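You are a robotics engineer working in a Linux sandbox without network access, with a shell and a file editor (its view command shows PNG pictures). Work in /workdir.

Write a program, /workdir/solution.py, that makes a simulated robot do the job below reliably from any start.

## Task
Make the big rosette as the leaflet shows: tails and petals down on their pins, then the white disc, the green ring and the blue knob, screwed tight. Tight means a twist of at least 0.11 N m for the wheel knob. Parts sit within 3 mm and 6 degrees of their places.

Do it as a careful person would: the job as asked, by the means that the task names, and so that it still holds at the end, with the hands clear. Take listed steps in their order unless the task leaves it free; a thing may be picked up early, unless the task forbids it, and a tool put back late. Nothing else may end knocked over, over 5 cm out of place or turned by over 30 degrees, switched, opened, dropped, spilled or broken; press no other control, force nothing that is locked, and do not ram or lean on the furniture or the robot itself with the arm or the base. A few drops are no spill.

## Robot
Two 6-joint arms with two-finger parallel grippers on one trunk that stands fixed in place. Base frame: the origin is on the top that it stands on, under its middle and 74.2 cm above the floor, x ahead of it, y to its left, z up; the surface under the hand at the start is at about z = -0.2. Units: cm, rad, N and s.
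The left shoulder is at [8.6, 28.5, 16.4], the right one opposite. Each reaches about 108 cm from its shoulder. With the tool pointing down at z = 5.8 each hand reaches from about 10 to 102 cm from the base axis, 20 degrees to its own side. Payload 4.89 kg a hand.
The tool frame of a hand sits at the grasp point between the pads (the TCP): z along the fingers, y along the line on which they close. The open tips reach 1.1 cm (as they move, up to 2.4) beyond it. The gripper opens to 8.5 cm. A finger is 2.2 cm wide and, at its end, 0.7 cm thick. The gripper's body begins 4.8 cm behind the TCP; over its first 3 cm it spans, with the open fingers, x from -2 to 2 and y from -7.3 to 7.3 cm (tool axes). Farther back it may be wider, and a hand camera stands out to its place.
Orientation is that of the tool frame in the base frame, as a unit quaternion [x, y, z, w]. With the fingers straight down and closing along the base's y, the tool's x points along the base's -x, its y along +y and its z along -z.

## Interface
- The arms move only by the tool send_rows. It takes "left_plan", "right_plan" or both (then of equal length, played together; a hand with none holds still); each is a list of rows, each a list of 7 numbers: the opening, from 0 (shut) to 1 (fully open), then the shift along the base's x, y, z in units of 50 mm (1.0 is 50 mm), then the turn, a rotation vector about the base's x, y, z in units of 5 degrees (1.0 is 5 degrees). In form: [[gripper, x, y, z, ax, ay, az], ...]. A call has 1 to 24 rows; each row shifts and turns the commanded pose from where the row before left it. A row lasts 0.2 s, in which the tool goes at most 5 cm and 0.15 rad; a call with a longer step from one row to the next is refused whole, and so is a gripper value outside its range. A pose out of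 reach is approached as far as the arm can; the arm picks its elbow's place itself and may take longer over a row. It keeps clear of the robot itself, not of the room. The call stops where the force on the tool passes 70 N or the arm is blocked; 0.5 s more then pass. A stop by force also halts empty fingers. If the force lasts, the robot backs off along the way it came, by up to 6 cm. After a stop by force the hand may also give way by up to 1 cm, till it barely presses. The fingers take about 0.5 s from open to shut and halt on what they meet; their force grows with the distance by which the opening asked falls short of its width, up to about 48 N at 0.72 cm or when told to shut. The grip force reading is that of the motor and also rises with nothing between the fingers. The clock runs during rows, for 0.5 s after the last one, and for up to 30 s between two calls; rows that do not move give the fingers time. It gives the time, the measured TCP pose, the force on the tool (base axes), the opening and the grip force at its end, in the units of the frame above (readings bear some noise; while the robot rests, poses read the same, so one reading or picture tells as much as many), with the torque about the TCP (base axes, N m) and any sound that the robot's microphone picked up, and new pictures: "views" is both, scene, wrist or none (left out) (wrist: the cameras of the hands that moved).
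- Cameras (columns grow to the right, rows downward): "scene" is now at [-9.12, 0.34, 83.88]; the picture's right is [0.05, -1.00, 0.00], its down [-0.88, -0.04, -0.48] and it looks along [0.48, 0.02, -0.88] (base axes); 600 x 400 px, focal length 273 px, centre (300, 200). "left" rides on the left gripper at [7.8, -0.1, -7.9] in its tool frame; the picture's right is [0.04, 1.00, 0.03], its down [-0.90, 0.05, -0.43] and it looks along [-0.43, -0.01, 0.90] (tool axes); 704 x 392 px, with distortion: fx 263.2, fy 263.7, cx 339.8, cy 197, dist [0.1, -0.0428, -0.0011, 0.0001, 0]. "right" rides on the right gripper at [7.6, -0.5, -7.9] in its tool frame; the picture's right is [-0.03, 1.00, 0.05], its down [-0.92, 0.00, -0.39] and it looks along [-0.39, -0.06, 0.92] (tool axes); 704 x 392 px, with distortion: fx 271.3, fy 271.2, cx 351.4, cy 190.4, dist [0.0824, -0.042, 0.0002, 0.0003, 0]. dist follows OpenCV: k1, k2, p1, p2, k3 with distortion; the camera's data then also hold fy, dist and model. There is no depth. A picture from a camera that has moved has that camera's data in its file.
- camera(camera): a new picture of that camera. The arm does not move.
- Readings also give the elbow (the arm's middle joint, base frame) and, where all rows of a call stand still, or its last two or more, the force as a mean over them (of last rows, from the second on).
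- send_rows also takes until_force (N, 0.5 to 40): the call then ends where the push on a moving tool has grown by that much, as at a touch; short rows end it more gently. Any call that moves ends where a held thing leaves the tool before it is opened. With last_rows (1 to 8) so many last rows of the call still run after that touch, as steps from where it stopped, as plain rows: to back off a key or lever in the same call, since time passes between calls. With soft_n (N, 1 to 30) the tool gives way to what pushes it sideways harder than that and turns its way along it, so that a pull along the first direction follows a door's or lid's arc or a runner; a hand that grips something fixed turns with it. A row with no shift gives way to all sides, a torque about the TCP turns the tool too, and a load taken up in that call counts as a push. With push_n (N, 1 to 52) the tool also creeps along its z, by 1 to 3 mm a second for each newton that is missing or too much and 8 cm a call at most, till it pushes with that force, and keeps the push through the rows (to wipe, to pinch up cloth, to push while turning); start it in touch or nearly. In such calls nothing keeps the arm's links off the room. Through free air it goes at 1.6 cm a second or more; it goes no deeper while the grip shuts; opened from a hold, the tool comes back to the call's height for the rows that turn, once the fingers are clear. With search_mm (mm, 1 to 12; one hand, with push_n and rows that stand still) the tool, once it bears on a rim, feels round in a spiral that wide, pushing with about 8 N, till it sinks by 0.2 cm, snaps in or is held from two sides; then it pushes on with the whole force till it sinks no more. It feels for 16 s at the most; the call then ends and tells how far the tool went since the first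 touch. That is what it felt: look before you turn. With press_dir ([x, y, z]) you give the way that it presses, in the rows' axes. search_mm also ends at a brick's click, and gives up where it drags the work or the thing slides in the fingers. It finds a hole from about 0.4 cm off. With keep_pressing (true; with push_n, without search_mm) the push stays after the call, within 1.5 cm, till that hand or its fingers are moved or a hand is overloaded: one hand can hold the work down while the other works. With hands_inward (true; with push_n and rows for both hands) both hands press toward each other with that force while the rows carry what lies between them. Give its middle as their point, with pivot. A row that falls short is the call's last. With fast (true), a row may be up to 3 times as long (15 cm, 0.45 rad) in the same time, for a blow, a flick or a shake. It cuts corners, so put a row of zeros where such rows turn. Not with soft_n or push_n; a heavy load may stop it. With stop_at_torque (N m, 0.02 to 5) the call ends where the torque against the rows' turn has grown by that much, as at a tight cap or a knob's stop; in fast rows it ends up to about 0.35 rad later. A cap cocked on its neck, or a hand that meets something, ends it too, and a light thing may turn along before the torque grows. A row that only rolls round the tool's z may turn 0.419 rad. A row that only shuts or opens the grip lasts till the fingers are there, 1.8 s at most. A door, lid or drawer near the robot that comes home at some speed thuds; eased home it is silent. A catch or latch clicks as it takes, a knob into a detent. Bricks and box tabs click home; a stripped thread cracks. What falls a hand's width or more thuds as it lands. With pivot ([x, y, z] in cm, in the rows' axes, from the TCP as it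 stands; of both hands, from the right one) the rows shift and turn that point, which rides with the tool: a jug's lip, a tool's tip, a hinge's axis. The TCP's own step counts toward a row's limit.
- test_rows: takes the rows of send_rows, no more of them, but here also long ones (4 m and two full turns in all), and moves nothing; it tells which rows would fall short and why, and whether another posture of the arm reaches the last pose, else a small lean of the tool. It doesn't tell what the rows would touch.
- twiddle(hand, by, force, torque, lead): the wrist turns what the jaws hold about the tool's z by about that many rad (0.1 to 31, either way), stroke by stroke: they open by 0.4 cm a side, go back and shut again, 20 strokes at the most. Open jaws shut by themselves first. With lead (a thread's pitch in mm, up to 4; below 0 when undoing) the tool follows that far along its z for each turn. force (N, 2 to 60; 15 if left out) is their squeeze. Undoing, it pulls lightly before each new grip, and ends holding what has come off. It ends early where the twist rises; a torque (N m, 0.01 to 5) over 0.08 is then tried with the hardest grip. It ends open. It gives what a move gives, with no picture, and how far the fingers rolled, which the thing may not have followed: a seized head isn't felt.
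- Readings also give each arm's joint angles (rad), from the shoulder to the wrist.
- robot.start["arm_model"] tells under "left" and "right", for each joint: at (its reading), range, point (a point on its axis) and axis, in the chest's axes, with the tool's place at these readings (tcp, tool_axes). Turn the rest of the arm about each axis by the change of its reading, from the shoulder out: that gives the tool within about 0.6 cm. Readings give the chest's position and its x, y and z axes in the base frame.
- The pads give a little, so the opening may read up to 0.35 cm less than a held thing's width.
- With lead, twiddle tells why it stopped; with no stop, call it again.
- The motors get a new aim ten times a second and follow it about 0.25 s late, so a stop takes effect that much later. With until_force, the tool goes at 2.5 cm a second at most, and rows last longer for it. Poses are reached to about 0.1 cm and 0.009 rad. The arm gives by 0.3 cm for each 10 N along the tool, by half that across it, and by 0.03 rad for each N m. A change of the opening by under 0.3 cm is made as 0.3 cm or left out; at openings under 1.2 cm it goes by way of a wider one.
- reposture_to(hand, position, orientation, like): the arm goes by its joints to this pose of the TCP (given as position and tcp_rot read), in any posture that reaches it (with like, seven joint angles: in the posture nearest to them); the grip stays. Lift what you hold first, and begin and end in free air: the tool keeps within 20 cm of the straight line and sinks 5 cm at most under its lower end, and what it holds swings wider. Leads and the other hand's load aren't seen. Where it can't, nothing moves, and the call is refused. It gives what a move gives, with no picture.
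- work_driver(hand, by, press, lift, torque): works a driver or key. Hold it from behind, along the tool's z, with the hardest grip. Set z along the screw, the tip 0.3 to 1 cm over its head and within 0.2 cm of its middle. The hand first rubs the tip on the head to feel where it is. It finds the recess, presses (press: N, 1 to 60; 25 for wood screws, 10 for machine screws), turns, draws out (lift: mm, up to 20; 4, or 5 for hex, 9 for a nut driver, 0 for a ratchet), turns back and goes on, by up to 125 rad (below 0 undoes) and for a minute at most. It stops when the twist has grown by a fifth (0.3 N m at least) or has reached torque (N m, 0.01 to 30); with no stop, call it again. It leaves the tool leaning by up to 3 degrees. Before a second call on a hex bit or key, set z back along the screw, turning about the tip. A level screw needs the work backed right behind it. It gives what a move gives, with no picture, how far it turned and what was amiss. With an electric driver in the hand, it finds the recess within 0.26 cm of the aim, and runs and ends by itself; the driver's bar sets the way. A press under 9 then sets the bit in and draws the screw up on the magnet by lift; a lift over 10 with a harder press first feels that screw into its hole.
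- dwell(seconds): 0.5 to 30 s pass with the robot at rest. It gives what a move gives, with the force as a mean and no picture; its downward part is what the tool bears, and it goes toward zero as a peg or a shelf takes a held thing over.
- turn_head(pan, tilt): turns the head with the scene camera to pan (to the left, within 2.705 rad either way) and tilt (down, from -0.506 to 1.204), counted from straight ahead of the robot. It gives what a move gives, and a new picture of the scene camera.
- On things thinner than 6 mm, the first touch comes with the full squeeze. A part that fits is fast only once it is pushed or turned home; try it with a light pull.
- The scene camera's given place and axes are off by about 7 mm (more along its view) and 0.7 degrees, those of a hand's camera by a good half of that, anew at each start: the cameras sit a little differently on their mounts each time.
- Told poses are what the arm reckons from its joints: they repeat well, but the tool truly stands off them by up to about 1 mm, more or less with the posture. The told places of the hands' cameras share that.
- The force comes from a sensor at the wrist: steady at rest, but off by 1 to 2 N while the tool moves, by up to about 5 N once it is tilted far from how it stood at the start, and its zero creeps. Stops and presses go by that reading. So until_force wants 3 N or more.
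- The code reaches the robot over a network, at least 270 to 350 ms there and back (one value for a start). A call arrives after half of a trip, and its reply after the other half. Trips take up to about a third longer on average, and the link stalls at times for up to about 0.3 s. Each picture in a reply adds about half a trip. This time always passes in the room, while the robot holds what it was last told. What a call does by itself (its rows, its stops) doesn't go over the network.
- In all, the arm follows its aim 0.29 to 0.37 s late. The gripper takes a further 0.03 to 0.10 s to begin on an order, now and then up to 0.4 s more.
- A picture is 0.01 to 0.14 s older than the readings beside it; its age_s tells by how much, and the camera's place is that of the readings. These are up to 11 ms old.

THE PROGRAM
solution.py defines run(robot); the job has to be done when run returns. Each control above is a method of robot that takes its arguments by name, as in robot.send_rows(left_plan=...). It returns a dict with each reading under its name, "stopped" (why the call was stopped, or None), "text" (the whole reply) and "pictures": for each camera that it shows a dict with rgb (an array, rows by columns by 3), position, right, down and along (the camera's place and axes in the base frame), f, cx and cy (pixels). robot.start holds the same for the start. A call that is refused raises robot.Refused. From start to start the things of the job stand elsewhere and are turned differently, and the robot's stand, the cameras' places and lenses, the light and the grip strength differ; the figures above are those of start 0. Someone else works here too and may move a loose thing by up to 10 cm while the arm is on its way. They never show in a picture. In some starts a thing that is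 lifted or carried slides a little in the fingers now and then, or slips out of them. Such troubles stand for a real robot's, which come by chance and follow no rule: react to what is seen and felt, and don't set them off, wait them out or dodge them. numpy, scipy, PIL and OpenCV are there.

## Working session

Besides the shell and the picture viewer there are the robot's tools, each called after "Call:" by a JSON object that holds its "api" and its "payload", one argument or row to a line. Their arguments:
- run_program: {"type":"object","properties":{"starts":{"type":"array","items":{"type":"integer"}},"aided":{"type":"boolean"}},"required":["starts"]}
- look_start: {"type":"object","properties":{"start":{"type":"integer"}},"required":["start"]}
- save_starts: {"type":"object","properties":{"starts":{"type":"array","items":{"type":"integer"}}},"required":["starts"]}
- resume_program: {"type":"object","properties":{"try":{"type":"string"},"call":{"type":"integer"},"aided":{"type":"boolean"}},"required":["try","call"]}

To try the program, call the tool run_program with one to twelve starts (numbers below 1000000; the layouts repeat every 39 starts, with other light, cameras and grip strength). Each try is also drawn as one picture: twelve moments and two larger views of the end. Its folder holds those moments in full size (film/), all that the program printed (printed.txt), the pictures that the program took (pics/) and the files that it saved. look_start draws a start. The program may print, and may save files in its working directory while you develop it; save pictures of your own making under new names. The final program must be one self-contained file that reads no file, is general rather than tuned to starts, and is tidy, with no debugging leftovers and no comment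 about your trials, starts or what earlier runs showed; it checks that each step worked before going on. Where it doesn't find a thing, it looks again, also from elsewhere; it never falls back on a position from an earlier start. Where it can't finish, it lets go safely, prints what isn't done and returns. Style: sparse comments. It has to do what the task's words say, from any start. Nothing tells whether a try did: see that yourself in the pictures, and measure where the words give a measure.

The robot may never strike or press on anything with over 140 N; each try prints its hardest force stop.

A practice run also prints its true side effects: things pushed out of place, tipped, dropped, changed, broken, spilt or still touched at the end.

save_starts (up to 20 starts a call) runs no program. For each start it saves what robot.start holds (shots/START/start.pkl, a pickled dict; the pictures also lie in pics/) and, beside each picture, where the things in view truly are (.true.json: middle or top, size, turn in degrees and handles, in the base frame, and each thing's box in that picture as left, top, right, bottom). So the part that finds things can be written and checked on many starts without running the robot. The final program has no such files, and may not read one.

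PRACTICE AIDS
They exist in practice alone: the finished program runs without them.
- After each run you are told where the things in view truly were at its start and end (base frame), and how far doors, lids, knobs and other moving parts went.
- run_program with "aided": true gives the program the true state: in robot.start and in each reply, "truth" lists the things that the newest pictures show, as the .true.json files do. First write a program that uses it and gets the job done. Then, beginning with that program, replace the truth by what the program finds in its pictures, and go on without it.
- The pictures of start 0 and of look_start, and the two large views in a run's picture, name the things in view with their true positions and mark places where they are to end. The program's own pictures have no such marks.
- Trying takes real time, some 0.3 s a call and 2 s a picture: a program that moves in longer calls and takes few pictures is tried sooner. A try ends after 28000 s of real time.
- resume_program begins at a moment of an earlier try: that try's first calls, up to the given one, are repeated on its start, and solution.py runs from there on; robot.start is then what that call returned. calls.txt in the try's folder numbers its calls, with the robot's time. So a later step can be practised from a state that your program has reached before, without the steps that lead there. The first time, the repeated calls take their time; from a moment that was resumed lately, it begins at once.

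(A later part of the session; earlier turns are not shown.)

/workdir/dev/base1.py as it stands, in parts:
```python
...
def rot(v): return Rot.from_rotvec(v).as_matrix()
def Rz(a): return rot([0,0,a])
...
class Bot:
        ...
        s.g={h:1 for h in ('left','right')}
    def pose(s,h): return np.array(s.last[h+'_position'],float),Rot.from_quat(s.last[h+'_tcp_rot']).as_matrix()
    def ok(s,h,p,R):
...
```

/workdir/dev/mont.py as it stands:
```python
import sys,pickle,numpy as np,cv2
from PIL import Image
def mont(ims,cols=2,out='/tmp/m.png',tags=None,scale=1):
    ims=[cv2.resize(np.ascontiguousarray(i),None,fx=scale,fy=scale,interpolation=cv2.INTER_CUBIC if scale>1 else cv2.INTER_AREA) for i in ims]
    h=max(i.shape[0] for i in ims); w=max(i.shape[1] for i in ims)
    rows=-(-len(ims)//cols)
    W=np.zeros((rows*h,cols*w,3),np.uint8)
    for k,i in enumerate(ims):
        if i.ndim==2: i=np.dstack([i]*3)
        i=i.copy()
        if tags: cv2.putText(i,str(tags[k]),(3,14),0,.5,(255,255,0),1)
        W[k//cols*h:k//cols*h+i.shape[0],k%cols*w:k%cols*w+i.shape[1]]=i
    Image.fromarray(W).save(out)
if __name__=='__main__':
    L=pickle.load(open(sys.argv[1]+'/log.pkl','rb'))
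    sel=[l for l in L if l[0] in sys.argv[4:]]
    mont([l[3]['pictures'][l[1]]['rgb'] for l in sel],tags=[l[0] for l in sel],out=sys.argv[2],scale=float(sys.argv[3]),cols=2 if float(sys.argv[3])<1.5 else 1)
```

View /tmp/m.png

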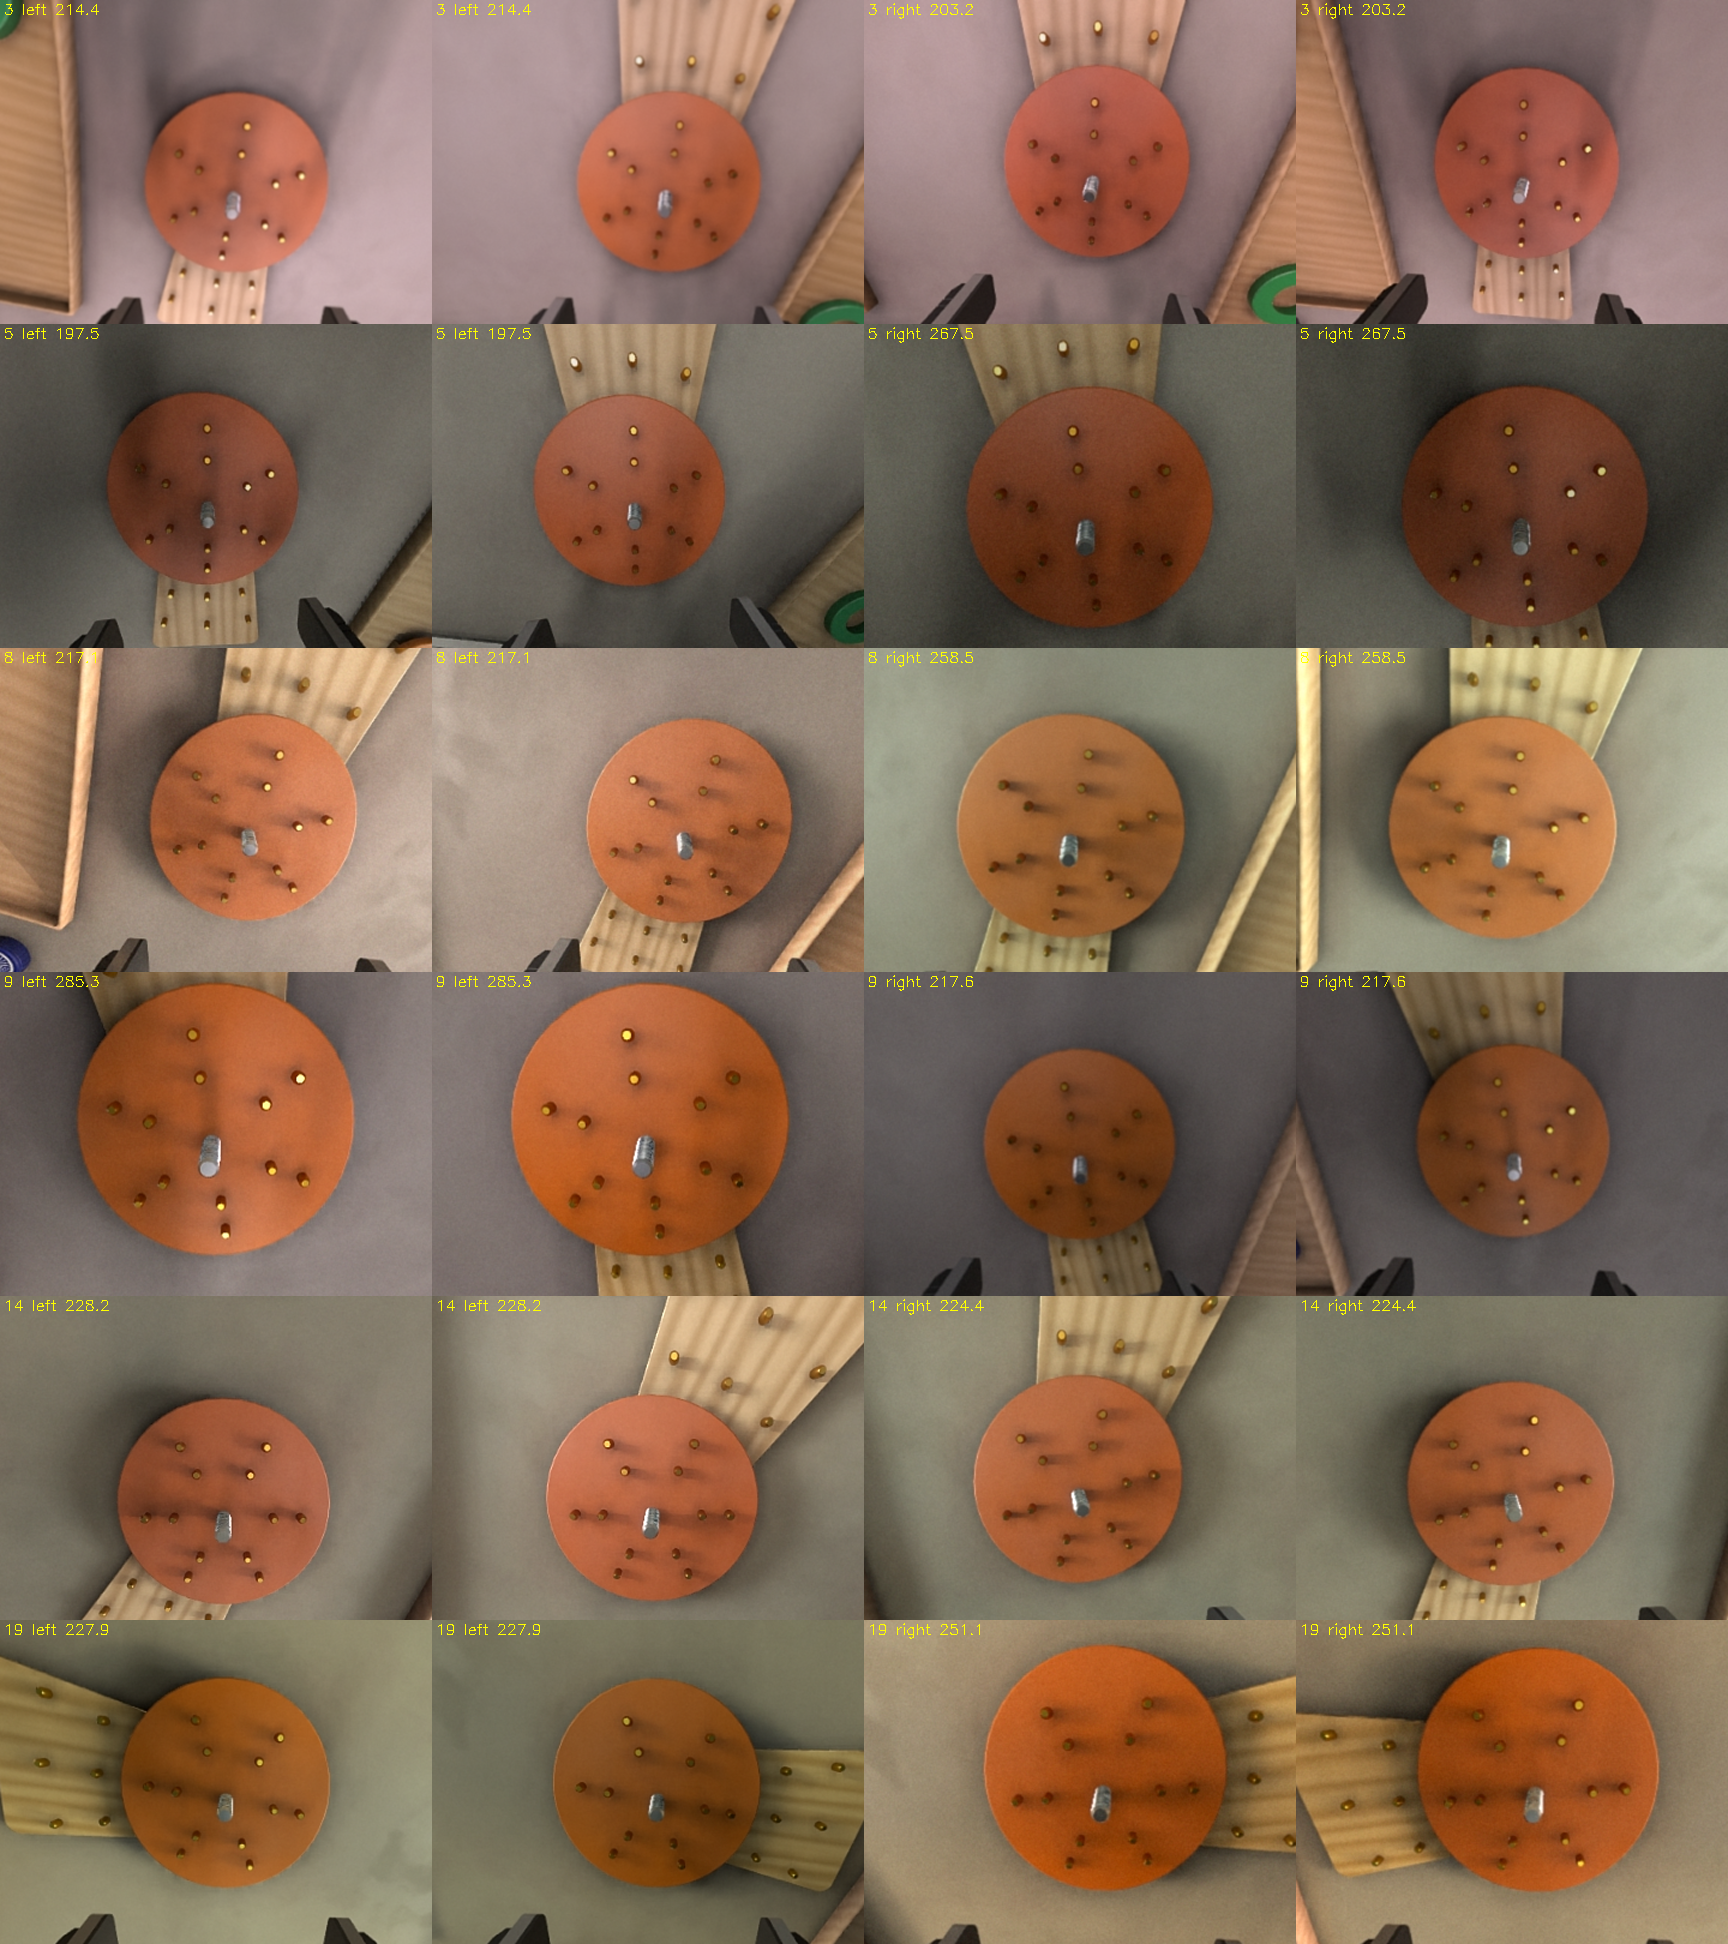

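```bash
cd /workdir; cat > dev/geo.py <<'EOF'
import sys; sys.path.insert(0,'/workdir/dev')
from mont import *
from base1 import *
from scipy.optimize import least_squares
from scipy.ndimage import gaussian_filter1d
np.set_printoptions(precision=3,suppress=True,linewidth=160)
class V:
    def __init__(s,l):
        s.tag,s.h=l[0],l[1]; p=l[3]['pictures'][s.h]; s.rgb=p['rgb']; s.im=s.rgb.astype(np.float32)
        s.p0=np.array(p['position']); s.R0=Rot.from_matrix(np.c_[p['right'],p['down'],p['along']]).as_matrix()
        s.f=np.array([p['f'],p.get('fy',p['f'])]); s.c=np.array([p['cx'],p['cy']]); s.d=p.get('dist',np.zeros(5)); s.truth=l[3].get('truth'); s.read=l[2]
        s.set(np.zeros(6))
    def set(s,c,e=np.zeros(3)): s.p=s.p0+s.R0@c[:3]+e; s.R=s.R0@rot(c[3:6]); s.fs=1+(c[6] if len(c)>6 else 0); s.dc=c[7:9] if len(c)>7 else 0
    def proj(s,P):
        q=(P-s.p)@s.R; z=np.maximum(q[...,2],.5); x=q[...,0]/z; y=q[...,1]/z; r=np.minimum(x*x+y*y,3); k1,k2,p1,p2,k3=s.d
        m=1+r*(k1+r*(k2+r*k3))
        return np.stack([x*m+2*p1*x*y+p2*(r+2*x*x),y*m+p1*(r+2*y*y)+2*p2*x*y],-1)*s.f*s.fs+s.c+s.dc
    def sample(s,uv,im=None): return cv2.remap(s.im if im is None else im,uv[...,0].astype(np.float32),uv[...,1].astype(np.float32),cv2.INTER_CUBIC,borderMode=cv2.BORDER_REPLICATE)
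    def ortho(s,c,yaw,xr,yr,k=40):
        X,Y=np.meshgrid(np.arange(xr[0]*k,xr[1]*k)/k,-np.arange(-yr[1]*k,-yr[0]*k)/k)
        P=np.stack([X,Y,0*X],-1)@Rz(yaw).T+c
        o=np.clip(s.sample(s.proj(P))*1.3,0,255).astype(np.uint8)
        g=((abs(X-np.round(X))<.5/k)&(np.round(Y*k)%8==0))|((abs(Y-np.round(Y))<.5/k)&(np.round(X*k)%8==0)); o[g]=(0,255,255)
        return o
    def edges(s,uv,n,rng):
        t=np.arange(-rng-2,rng+2.01,.5); tn=n[:,::-1]*[1,-1]
        c=sum(s.sample(uv[:,None]+t[:,None]*n[:,None]+k*tn[:,None]) for k in(-1,0,1))/3
        g=gaussian_filter1d(c,1.6,axis=1,order=1,mode='nearest')*2; c=gaussian_filter1d(c,1.6,axis=1,mode='nearest')
        m=np.linalg.norm(c,axis=2).mean(1,keepdims=True)+20
        e=np.sqrt((np.cross(g,c)**2).sum(2)/m**2+.04*(g**2).sum(2))/m
        pk=np.zeros_like(e); pk[:,4:-4]=np.where((e[:,4:-4]>e[:,3:-5])&(e[:,4:-4]>=e[:,5:-3]),e[:,4:-4],0)
        i=np.clip((pk*np.exp(-.5*(t/rng)**2)).argmax(1),1,len(t)-2); a=np.arange(len(uv))
        l,mm,r=e[a,i-1],e[a,i],e[a,i+1]
        return t[i]+.5*np.clip(.5*(l-r)/np.minimum(l-2*mm+r,-1e-9),-1,1),pk[a,i]
def load(run): return [V(l) for l in pickle.load(open(f'/workdir/runs/{run}/log.pkl','rb'))]
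def circle(r,n,c=(0,0)):
    a=(np.arange(n)+.5)*2*np.pi/n; N=np.c_[np.cos(a),np.sin(a)]; return N*r+c,N
def poly(Vx,ns,closed=True):
    P=[];N=[]; Vx=np.array(Vx,float)
    for a,b,n in zip(Vx,np.roll(Vx,-1,0),ns):
        d=b-a
        for t in (np.arange(n)+1)/(n+1): P.append(a+t*d); N.append(np.array([d[1],-d[0]])/np.linalg.norm(d))
    return np.array(P),np.array(N)
def world(v,pose,prisms,sel=None):
    # pose: x,y,z,yaw,s ; prism: (P,N,z0,z1,shrinktop,shrinkbottom)
    R=Rz(pose[3]); cam=(v.p-pose[:3])@R/pose[4]; W=[];T=[];F=[]
    for k,(P,N,z0,z1,ch) in enumerate(prisms):
        f=((cam[:2]-P)*N).sum(1)>0 if sel is None else sel[k]; F.append(f)
        z=np.where(f,z0,z1); P3=np.c_[P,z]
        if ch:
            u=((cam[:2]-P)*N).sum(1); h=cam[2]-z; L=np.hypot(u,h)
            P3=P3+ch*np.c_[N*(h/L-1)[:,None],np.where(f,1,-1)*(1-abs(u)/L)]
        W.append(P3); T.append(np.c_[-N[:,1],N[:,0],0*z])
    return np.vstack(W)*pose[4]@R.T+pose[:3],np.vstack(T)@R.T,F
def measure(v,pose,prisms,rng):
    W,T,F=world(v,pose,prisms); uv=v.proj(W); t=v.proj(W+.01*T)-uv; t/=np.linalg.norm(t,axis=1)[:,None]+1e-12; n=np.c_[-t[:,1],t[:,0]]
    d,e=v.edges(uv,n,rng)
    ok=(e>.008)&(uv[:,0]>8)&(uv[:,0]<696)&(uv[:,1]>6)&(uv[:,1]<245)
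    return F,uv+d[:,None]*n,n,ok
EOF
cat > dev/t2.py <<'EOF'
from geo import *
L=load('004_start0')
vs=[v for v in L if v.tag in('back','plate')]
def model(x): return [(*circle(x[3],90),0,x[4],0)]
x=np.r_[29.5,6.7,-.2,5.9,1.8,np.zeros(12)]
def setc(x):
    for v in L:
        if v.h!='scene': v.set(x[5:11] if v.h=='left' else x[11:17])
for rng in (14,8,4,2,2):
    setc(x); M=[measure(v,np.r_[x[:3],0,1],model(x),rng) for v in vs]
    def res(x):
        setc(x); r=[]
        for v,(F,q,n,ok) in zip(vs,M): r.append(((v.proj(world(v,np.r_[x[:3],0,1],model(x),F)[0])-q)*n).sum(1)[ok])
        return np.concatenate(r)
    o=least_squares(res,x,loss='cauchy',f_scale=rng/6); x=o.x; print(x,np.median(abs(o.fun)))
setc(x); c=np.r_[x[:2],0]
P=[v for v in L if v.tag=='plate']; B=[v for v in L if v.tag=='back' and v.h=='right']
K=[v for v in L if v.tag=='tail']; Pe=[v for v in L if v.tag=='petal']
ims=[P[0].ortho(c+[0,0,x[2]+.8],np.radians(-60),(0,14),(-6,6),60),B[0].ortho(c+[0,0,x[2]+x[4]+.6],np.radians(-60),(-7,7),(-6,6),60),
 K[0].ortho(np.array([27.3,33.1,1.85]),np.radians(175),(-7,7),(-3,3),60),Pe[1].ortho(np.array([47,-17.8,1.7]),np.radians(-87),(-4,4),(-3,3),100)]
mont(ims,2)
EOF
cd dev; python3 t2.py
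```

```text
[29.465  6.696  0.141  5.847  1.167 -0.169 -0.272 -0.101  0.015 -0.005 -0.007 -0.353  0.032  0.602 -0.005  0.005  0.01 ] 0.35431702019521694
[29.468  6.693 -0.078  5.856  1.391 -0.25  -0.449 -0.094  0.006 -0.002  0.001 -0.325  0.071  0.596 -0.003  0.003  0.009] 0.3076448477939497
[29.47   6.692 -0.119  5.874  1.438 -0.264 -0.457 -0.149  0.005 -0.001  0.001 -0.282  0.118  0.544 -0.001  0.001  0.008] 0.28496877626314665
[29.471  6.69  -0.124  5.886  1.446 -0.263 -0.426 -0.181  0.006 -0.001 -0.001 -0.257  0.144  0.514  0.    -0.001  0.008] 0.28090896729838244
[29.471  6.69  -0.125  5.888  1.444 -0.265 -0.427 -0.186  0.006 -0.001 -0.001 -0.255  0.14   0.511  0.    -0.001  0.008] 0.27976382561994106
```

View /tmp/m.png

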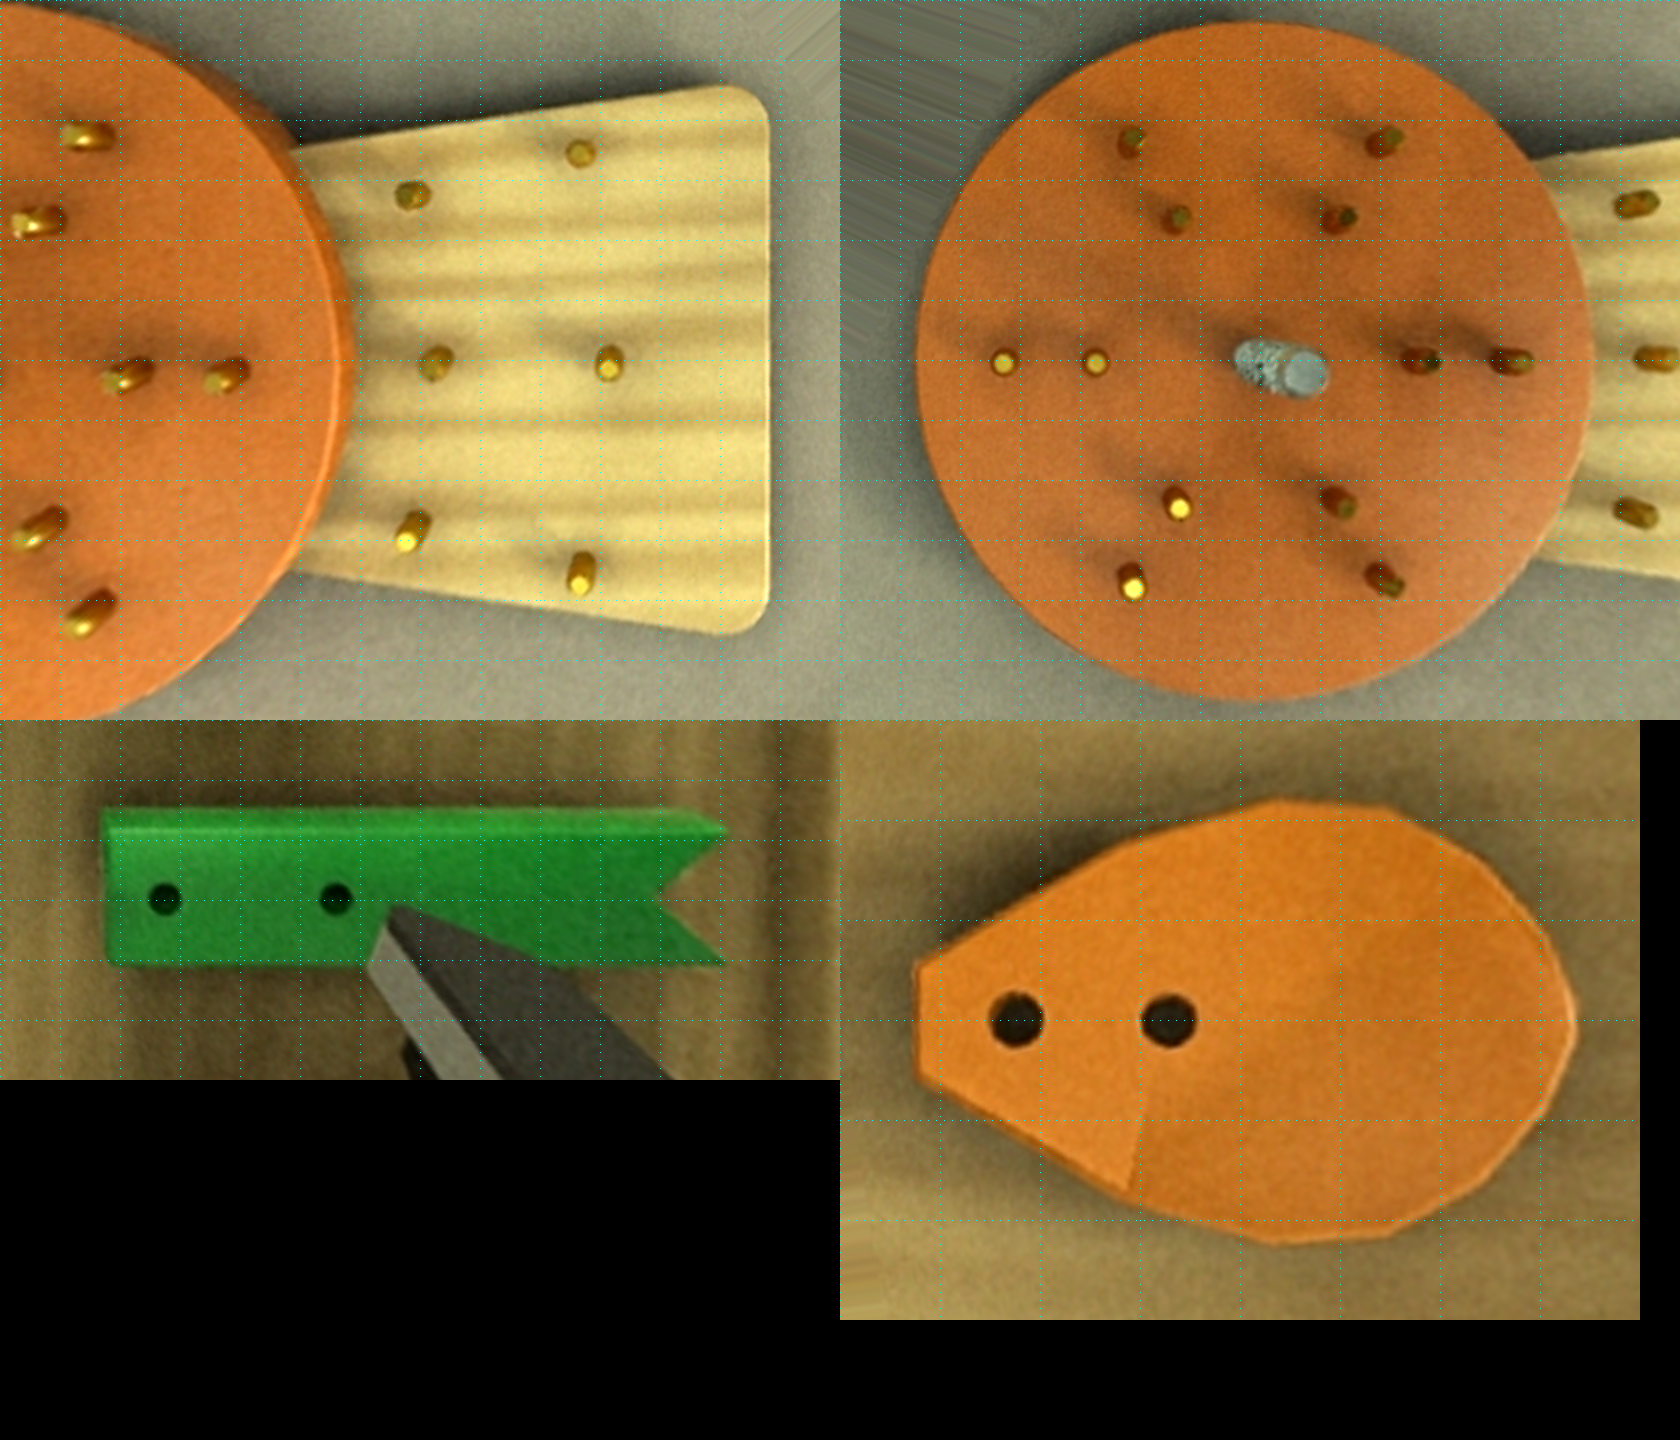

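```bash
cd /workdir/dev; cat > t3.py <<'EOF'
from geo import *
import sys
def pins_round(d): return [(r*np.cos(a),r*np.sin(a)) for a in np.arange(6)*np.pi/3 for r in (d['r1'],d['r2'])]
def pins_plate(d):
    o=[(d['m1'],0),(d['m1']+d['sp'],0)]
    for s in(1,-1): o+=[(d['sx'],s*d['sy']),(d['sx']+d['sp']*np.cos(d['an']),s*(d['sy']+d['sp']*np.sin(d['an'])))]
    return o
D=dict(h=1.5,ph=.6,w0=3.8,w1=4.72,end=13.5,r1=2.8,r2=4.4,pz=.7,m1=7.6,sp=3.,sx=7.2,sy=2.9,an=.244,pr=.23,pt=.65,sr=.3,sh=4.95)
def model(d):
    pl=poly([(6,-d['w0']),(12.3,-d['w1']),(d['end'],-4),(d['end'],4),(12.3,d['w1']),(6,d['w0'])],[14,0,16,0,14,0])
    return [(*circle(6.2,90),0,d['h'],CH),(*pl,0,d['ph'],CH)]+[(*circle(d['pr'],8,c),d['ph'],d['ph']+d['pt'],0) for c in pins_plate(d)]+[(*circle(d['sr'],12),d['h'],d['sh'],0)]
def tops(pose,d): return np.c_[pins_round(d),np.full(12,d['h']+d['pz'])]*pose[4]@Rz(pose[3]).T+pose[:3]
def mtops(v,pose,d,rng):
    uv=v.proj(tops(pose,d)); g=np.arange(-9,9.1,.5); G=np.stack(np.meshgrid(g,g),-1); Q=[];ok=[]; rr=np.hypot(G[...,0],G[...,1])
    for u in uv:
        c=v.sample(u+G); b=np.median(c[rr>7],0); y=cv2.GaussianBlur(c[...,1]-c[...,0]*b[1]/b[0],(0,0),1.5)*(rr<min(8,rng+3))
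        w=np.clip(y,.35*y.max(),.75*y.max())-.35*y.max()+1e-9; Q.append(u+(G*w[...,None]).sum((0,1))/w.sum()); ok.append(y.max()>8 and 8<u[1]<245)
    return np.array(Q),np.array(ok)
CH=.06
def fit(run,free,nc=6):
    L=load(run); vs=[v for v in L if v.tag in('back','plate')]
    B=[t for t in vs[0].truth if t['name']=='rosette backing'][0]; yaw=np.radians(B['yaw']-90)
    c=np.array(B['centre'])-Rz(yaw)@[3.45,0,0]; c[2]=B['foot_top_z'][0]
    x=np.r_[c,yaw,B['size'][1]/19.7,np.zeros(2*nc),[D[k] for k in free]]; x0=x.copy()
    def setc(x):
        for v in L:
            if v.h!='scene': v.set(x[5:5+nc] if v.h=='left' else x[5+nc:5+2*nc])
        return {**D,**dict(zip(free,x[5+2*nc:]))}
    for rng in (14,8,4,2,2):
        d=setc(x); M=[measure(v,x[:5],model(d),rng) for v in vs]; T=[mtops(v,x[:5],d,rng) for v in vs]
        if rng>4:
            for m in M: m[3][134:]=False
        def res(x):
            d=setc(x); r=[]; m=model(d)
            for v,(F,q,n,ok),(Q,k) in zip(vs,M,T):
                r.append(((v.proj(world(v,x[:5],m,F)[0])-q)*n).sum(1)[ok])
                if rng<=4: r.append((v.proj(tops(x[:5],d))-Q)[k].ravel())
            return np.concatenate(r+[(x-x0)[5+2*nc:]*(100 if rng>4 else .1)])
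        o=least_squares(res,x,loss='soft_l1' if rng>4 else 'cauchy',f_scale=rng/5,max_nfev=12); x=o.x
    print(run,x[:5]-x0[:5],round(x[4],3),round(np.median(abs(o.fun)),3),x[5:5+2*nc] if nc>6 else ''); print('    ',x[5+2*nc:])
    setc(x); return L,x
RUNS=['004_start0']+[f'005_start{s}' for s in(3,5,8,9,14,19)]
if __name__=='__main__':
    print(list(D))
    X=[fit(r,list(D))[1][17:] for r in RUNS]; print(dict(zip(D,np.round(np.mean(X,0),3).tolist())))
EOF
time python3 t3.py
```

```text
['h', 'ph', 'w0', 'w1', 'end', 'r1', 'r2', 'pz', 'm1', 'sp', 'sx', 'sy', 'an', 'pr', 'pt', 'sr', 'sh']
004_start0 [-0.007 -0.005  0.031  0.     0.001] 0.95 0.265 
     [ 1.598  0.793  3.895  4.817 13.519  2.907  4.511  0.747  7.711  3.003  7.31   2.906  0.243  0.227  0.595  0.361  4.889]
005_start3 [-0.042  0.019  0.814  0.006  0.002] 0.931 0.176 
     [ 0.788 -0.019  3.893  4.811 13.494  2.905  4.507  0.773  7.702  3.     7.301  2.896  0.247  0.218  0.613  0.349  4.069]
005_start5 [ 0.04  -0.077  0.826 -0.004 -0.   ] 0.964 0.227 
     [ 0.794 -0.006  3.885  4.809 13.481  2.905  4.509  0.772  7.697  2.999  7.298  2.895  0.246  0.231  0.599  0.352  4.048]
005_start8 [-0.051  0.045  0.697 -0.008 -0.003] 0.936 0.339 
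     [ 0.834 -0.03   3.89   4.837 13.52   2.904  4.505  0.744  7.727  3.     7.325  2.901  0.244  0.214  0.628  0.364  4.07 ]
005_start9 [0.08  0.026 0.056 0.002 0.001] 0.945 0.22 
     [ 1.6    0.838  3.884  4.798 13.48   2.9    4.5    0.788  7.688  3.002  7.287  2.898  0.242  0.22   0.604  0.35   4.902]
005_start14 [-0.063 -0.04   0.012 -0.007  0.001] 0.93 0.215 
     [ 1.569  0.763  3.893  4.813 13.485  2.908  4.509  0.75   7.713  2.999  7.313  2.906  0.244  0.235  0.584  0.353  4.878]
005_start19 [-0.038 -0.008  0.75  -0.006 -0.   ] 0.929 0.274 
     [ 0.882  0.047  3.913  4.829 13.495  2.902  4.507  0.782  7.704  3.005  7.303  2.906  0.245  0.223  0.623  0.373  4.151]
{'h': 1.152, 'ph': 0.341, 'w0': 3.893, 'w1': 4.816, 'end': 13.496, 'r1': 2.904, 'r2': 4.507, 'pz': 0.765, 'm1': 7.706, 'sp': 3.001, 'sx': 7.305, 'sy': 2.901, 'an': 0.244, 'pr': 0.224, 'pt': 0.607, 'sr': 0.358, 'sh': 4.43}
real	0m41.854s
user	1m6.079s
sys	0m0.375s
```

```bash
cd /workdir/dev; export OMP_NUM_THREADS=1 OPENBLAS_NUM_THREADS=1; cat > t4.py <<'EOF'
from t3 import *
D.update(h=1.6,ph=.8,w0=3.89,w1=4.815,end=13.5,r1=2.9,r2=4.5,pz=.76,m1=7.7,sp=3.,sx=7.3,sy=2.9,an=.2443,pr=.225,pt=.61,sr=.355,sh=4.88)
def holes(c,r,z): 
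    return [(*circle(r,10,q),z,z,0) for q in c]
def petal(d):
    h=[(d['x%d'%i],d['y%d'%i]) for i in range(6)]
    Vx=[(x,-y) for x,y in h]+[(d['x6'],0)]+h[::-1]
    return [(*poly(Vx,[6,4,3,3,2,2,2,2,3,3,4,6,3]),0,.8,CH)]+holes([(0,0),(1.6,0)],d['r'],d['hz'])
def tail(d):
    Vx=[(d['x0'],-d['w']),(d['x1'],-d['w']),(d['x2'],0),(d['x1'],d['w']),(d['x0'],d['w'])]
    return [(*poly(Vx,[16,3,3,16,6]),0,.8,CH)]+holes([(0,0),(3,0)],d['r'],d['hz'])
def disc(d): return [(*circle(d['R'],70),0,d['t'],CH),(*circle(d['b'],30),d['h'],d['h'],0)]+holes([(0,0)],d['r'],d['h'])
def ring(d): return [(*circle(d['R'],50),0,d['t'],CH),(*circle(d['b'],30),d['t'],d['t'],0)]
def knob(d): return [(*circle(d['R'],40),0,d['t'],CH),(*circle(d['b'],30),d['h'],d['h'],0)]
MOD={'petal':(petal,dict(x0=-1.05,y0=.6,x1=1.2,y1=1.9,x2=2.75,y2=2.35,x3=3.9,y3=2.25,x4=4.9,y4=1.7,x5=5.6,y5=.9,x6=5.95,r=.28,hz=.8),2.45),
'tail':(tail,dict(x0=-1,x1=10,x2=8.6,w=1.2,r=.28,hz=.8),4.5),'disc':(disc,dict(R=5,t=.5,b=1.45,h=1.6,r=.42),0),'ring':(ring,dict(R=2.9,t=.95,b=1.55),0),'knob':(knob,dict(R=1.9,t=1.4,b=1.6,h=1.4),0)}
out={k:[] for k in MOD}
for r in RUNS:
    if r in RUNS[:3]: fit(r,[],9)
    L,x=fit(r,[]); s=x[4]; pickle.dump(x,open(f'cal_{r}.pkl','wb'))
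    for k,(fn,d0,off) in MOD.items():
        vs=[v for v in L if v.tag==k or (k in('tail','knob') and v.tag in('knob','tail','disc','ring'))]
        T=[t for v in vs[:1] for t in v.truth if t['name'].endswith(k)]
        if k in('tail','knob'): T=[t for v in vs for t in v.truth if t['name'].endswith(k)]
        if not T: continue
        t=min(T,key=lambda t:abs(t['centre'][1])); yaw=np.radians(t['yaw']); c=np.array(t['centre'])-Rz(yaw)@[off*s,0,0]; c[2]=t['foot_top_z'][0]
        vs=[v for v in vs if any(u['centre']==t['centre'] for u in v.truth)]
        y=np.r_[c,yaw,list(d0.values())]; y0=y.copy(); un=lambda y:(np.r_[y[:4],s],fn(dict(zip(d0,y[4:]))))
        for rng in (4,3,2,2):
            M=[measure(v,*un(y),rng) for v in vs]
            def res(y):
                p,m=un(y)
                return np.concatenate([((v.proj(world(v,p,m,F)[0])-q)*n).sum(1)[ok] for v,(F,q,n,ok) in zip(vs,M)]+[(y-y0)*1])
            o=least_squares(res,y,loss='cauchy',f_scale=rng/4,max_nfev=12); y=o.x
        print('  ',k,len(o.fun),y[:4]-y0[:4],y[4:] if k!='petal' else '',round(np.median(abs(o.fun)),3)); out[k].append(y[4:])
for k in MOD: print(k,dict(zip(MOD[k][1],np.round(np.median(out[k],0),3).tolist())))
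EOF
time python3 t4.py | grep -v '^ *\[\]$'
```

```text
004_start0 [-0.006 -0.006  0.025  0.     0.002] 0.952 0.253 [-0.162 -0.529 -0.096  0.003 -0.008  0.003 -0.006 -0.24  -0.639 -0.314  0.083  0.473 -0.003 -0.002  0.006  0.001 -1.617 -0.188]
004_start0 [-0.006 -0.006  0.025  0.     0.002] 0.951 0.275 
   petal 263 [-0.01  -0.097 -0.029 -0.002]  0.233
   tail 430 [-0.022 -0.022  0.021 -0.002] [-0.931  9.784  8.578  1.16   0.271  0.776] 0.335
   disc 389 [ 0.049  0.008  0.332 -0.357] [5.037 0.277 1.504 1.234 0.408] 0.272
   ring 620 [-0.039 -0.     0.314  0.081] [2.898 0.684 1.545] 0.424
   knob 848 [ 0.017  0.026  0.093 -0.099] [1.893 1.321 1.503 1.415] 0.227
005_start3 [-0.043  0.018  0.066  0.006  0.002] 0.931 0.187 [ 0.308 -0.17  -0.752 -0.001 -0.008 -0.    -0.    -1.111 -0.012  0.546  0.175 -0.169 -0.    -0.005  0.004 -0.004 -0.385 -0.651]
005_start3 [-0.043  0.02   0.061  0.006  0.002] 0.93 0.201 
   petal 271 [-0.025 -0.068 -0.054 -0.004]  0.151
   tail 795 [0.047 0.005 0.036 0.001] [-0.847  9.958  8.564  1.186  0.265  0.816] 0.195
   disc 421 [-0.038 -0.031  0.296  0.02 ] [4.994 0.335 1.487 1.264 0.393] 0.166
   ring 321 [-0.007 -0.022  0.206  0.052] [2.927 0.715 1.55 ] 0.131
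   knob 984 [ 0.039 -0.031  0.04   0.011] [1.892 1.356 1.512 1.383] 0.18
005_start5 [ 0.04  -0.073  0.058 -0.004 -0.001] 0.964 0.241 [ 0.047  0.119  0.161  0.001  0.005  0.001 -0.003 -0.248 -0.532  0.372 -0.149 -0.226 -0.002 -0.004 -0.007 -0.    -1.072 -0.005]
005_start5 [ 0.04  -0.075  0.052 -0.004 -0.001] 0.964 0.252 
   petal 230 [-0.029  0.026  0.088  0.009]  0.242
   tail 429 [-0.002 -0.07  -0.017  0.   ] [-0.979 10.031  8.652  1.196  0.265  0.799] 0.285
   disc 445 [-0.016 -0.023  0.392  0.022] [4.982 0.176 1.474 1.124 0.42 ] 0.204
   ring 595 [-0.038 -0.026  0.098 -0.028] [2.891 0.874 1.54 ] 0.229
   knob 728 [-0.02  -0.056  0.028 -0.017] [1.874 1.357 1.499 1.443] 0.206
005_start8 [-0.054  0.042 -0.056 -0.008 -0.002] 0.937 0.352 
   petal 253 [-0.176  0.076 -0.125 -0.012]  0.171
   tail 298 [ 0.049  0.225 -0.128 -0.012] [-1.004  9.992  8.633  1.173  0.266  0.771] 0.378
   disc 416 [-0.052  0.021 -0.078  0.455] [4.95  0.557 1.477 1.471 0.42 ] 0.314
   ring 621 [-0.079  0.06   0.489 -0.007] [2.893 0.266 1.544] 0.63
   knob 703 [-0.08  -0.009 -0.202  0.105] [1.943 1.348 1.554 1.47 ] 0.272
005_start9 [0.08  0.026 0.067 0.002 0.   ] 0.945 0.23 
   petal 270 [0.036 0.162 0.438 0.008]  0.243
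   tail 295 [0.042 0.068 0.034 0.002] [-0.998 10.     8.601  1.199  0.274  0.813] 0.181
   disc 378 [-0.001 -0.033  0.3   -0.031] [4.98  0.254 1.489 1.211 0.435] 0.264
   ring 254 [-0.005  0.055 -0.031 -0.001] [2.893 0.947 1.548] 0.189
   knob 813 [ 0.031  0.003  0.071 -0.009] [1.925 0.847 1.527 1.315] 0.261
005_start14 [-0.064 -0.04  -0.011 -0.007  0.001] 0.93 0.231 
   petal 258 [ 0.007 -0.088  0.053 -0.001]  0.171
   tail 228 [0.056 0.035 0.08  0.004] [-1.001  9.88   8.576  1.176  0.285  0.804] 0.234
   disc 353 [ 0.05  -0.009  0.247 -0.014] [4.98  0.289 1.487 1.215 0.424] 0.195
   ring 262 [-0.051 -0.015 -0.001 -0.064] [2.888 0.939 1.544] 0.146
   knob 109 [-0.002  0.075  0.079 -0.089] [1.914 1.306 1.516 1.385] 0.076
005_start19 [-0.038 -0.012  0.072 -0.006  0.   ] 0.929 0.296 
   petal 267 [-0.115 -0.011 -0.061 -0.002]  0.18
   tail 438 [-0.063 -0.049  0.105 -0.005] [-1.005  9.939  8.532  1.178  0.273  0.754] 0.265
   disc 431 [ 0.022 -0.056  0.334 -0.466] [5.306 0.226 1.562 1.264 0.451] 0.233
   ring 636 [-0.031 -0.014  0.04  -0.172] [2.88  0.954 1.541] 0.368
   knob 768 [-0.043 -0.017  0.114  0.114] [1.895 1.252 1.515 1.376] 0.282
petal {'x0': -1.079, 'y0': 0.582, 'x1': 1.109, 'y1': 1.886, 'x2': 2.719, 'y2': 2.326, 'x3': 3.881, 'y3': 2.234, 'x4': 4.889, 'y4': 1.669, 'x5': 5.582, 'y5': 0.907, 'x6': 5.922, 'r': 0.269, 'hz': 0.845}
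tail {'x0': -0.998, 'x1': 9.958, 'x2': 8.578, 'w': 1.178, 'r': 0.271, 'hz': 0.799}
disc {'R': 4.982, 't': 0.277, 'b': 1.487, 'h': 1.234, 'r': 0.42}
ring {'R': 2.893, 't': 0.874, 'b': 1.544}
knob {'R': 1.895, 't': 1.321, 'b': 1.515, 'h': 1.385}
real	0m43.700s
user	0m43.340s
sys	0m0.336s
```

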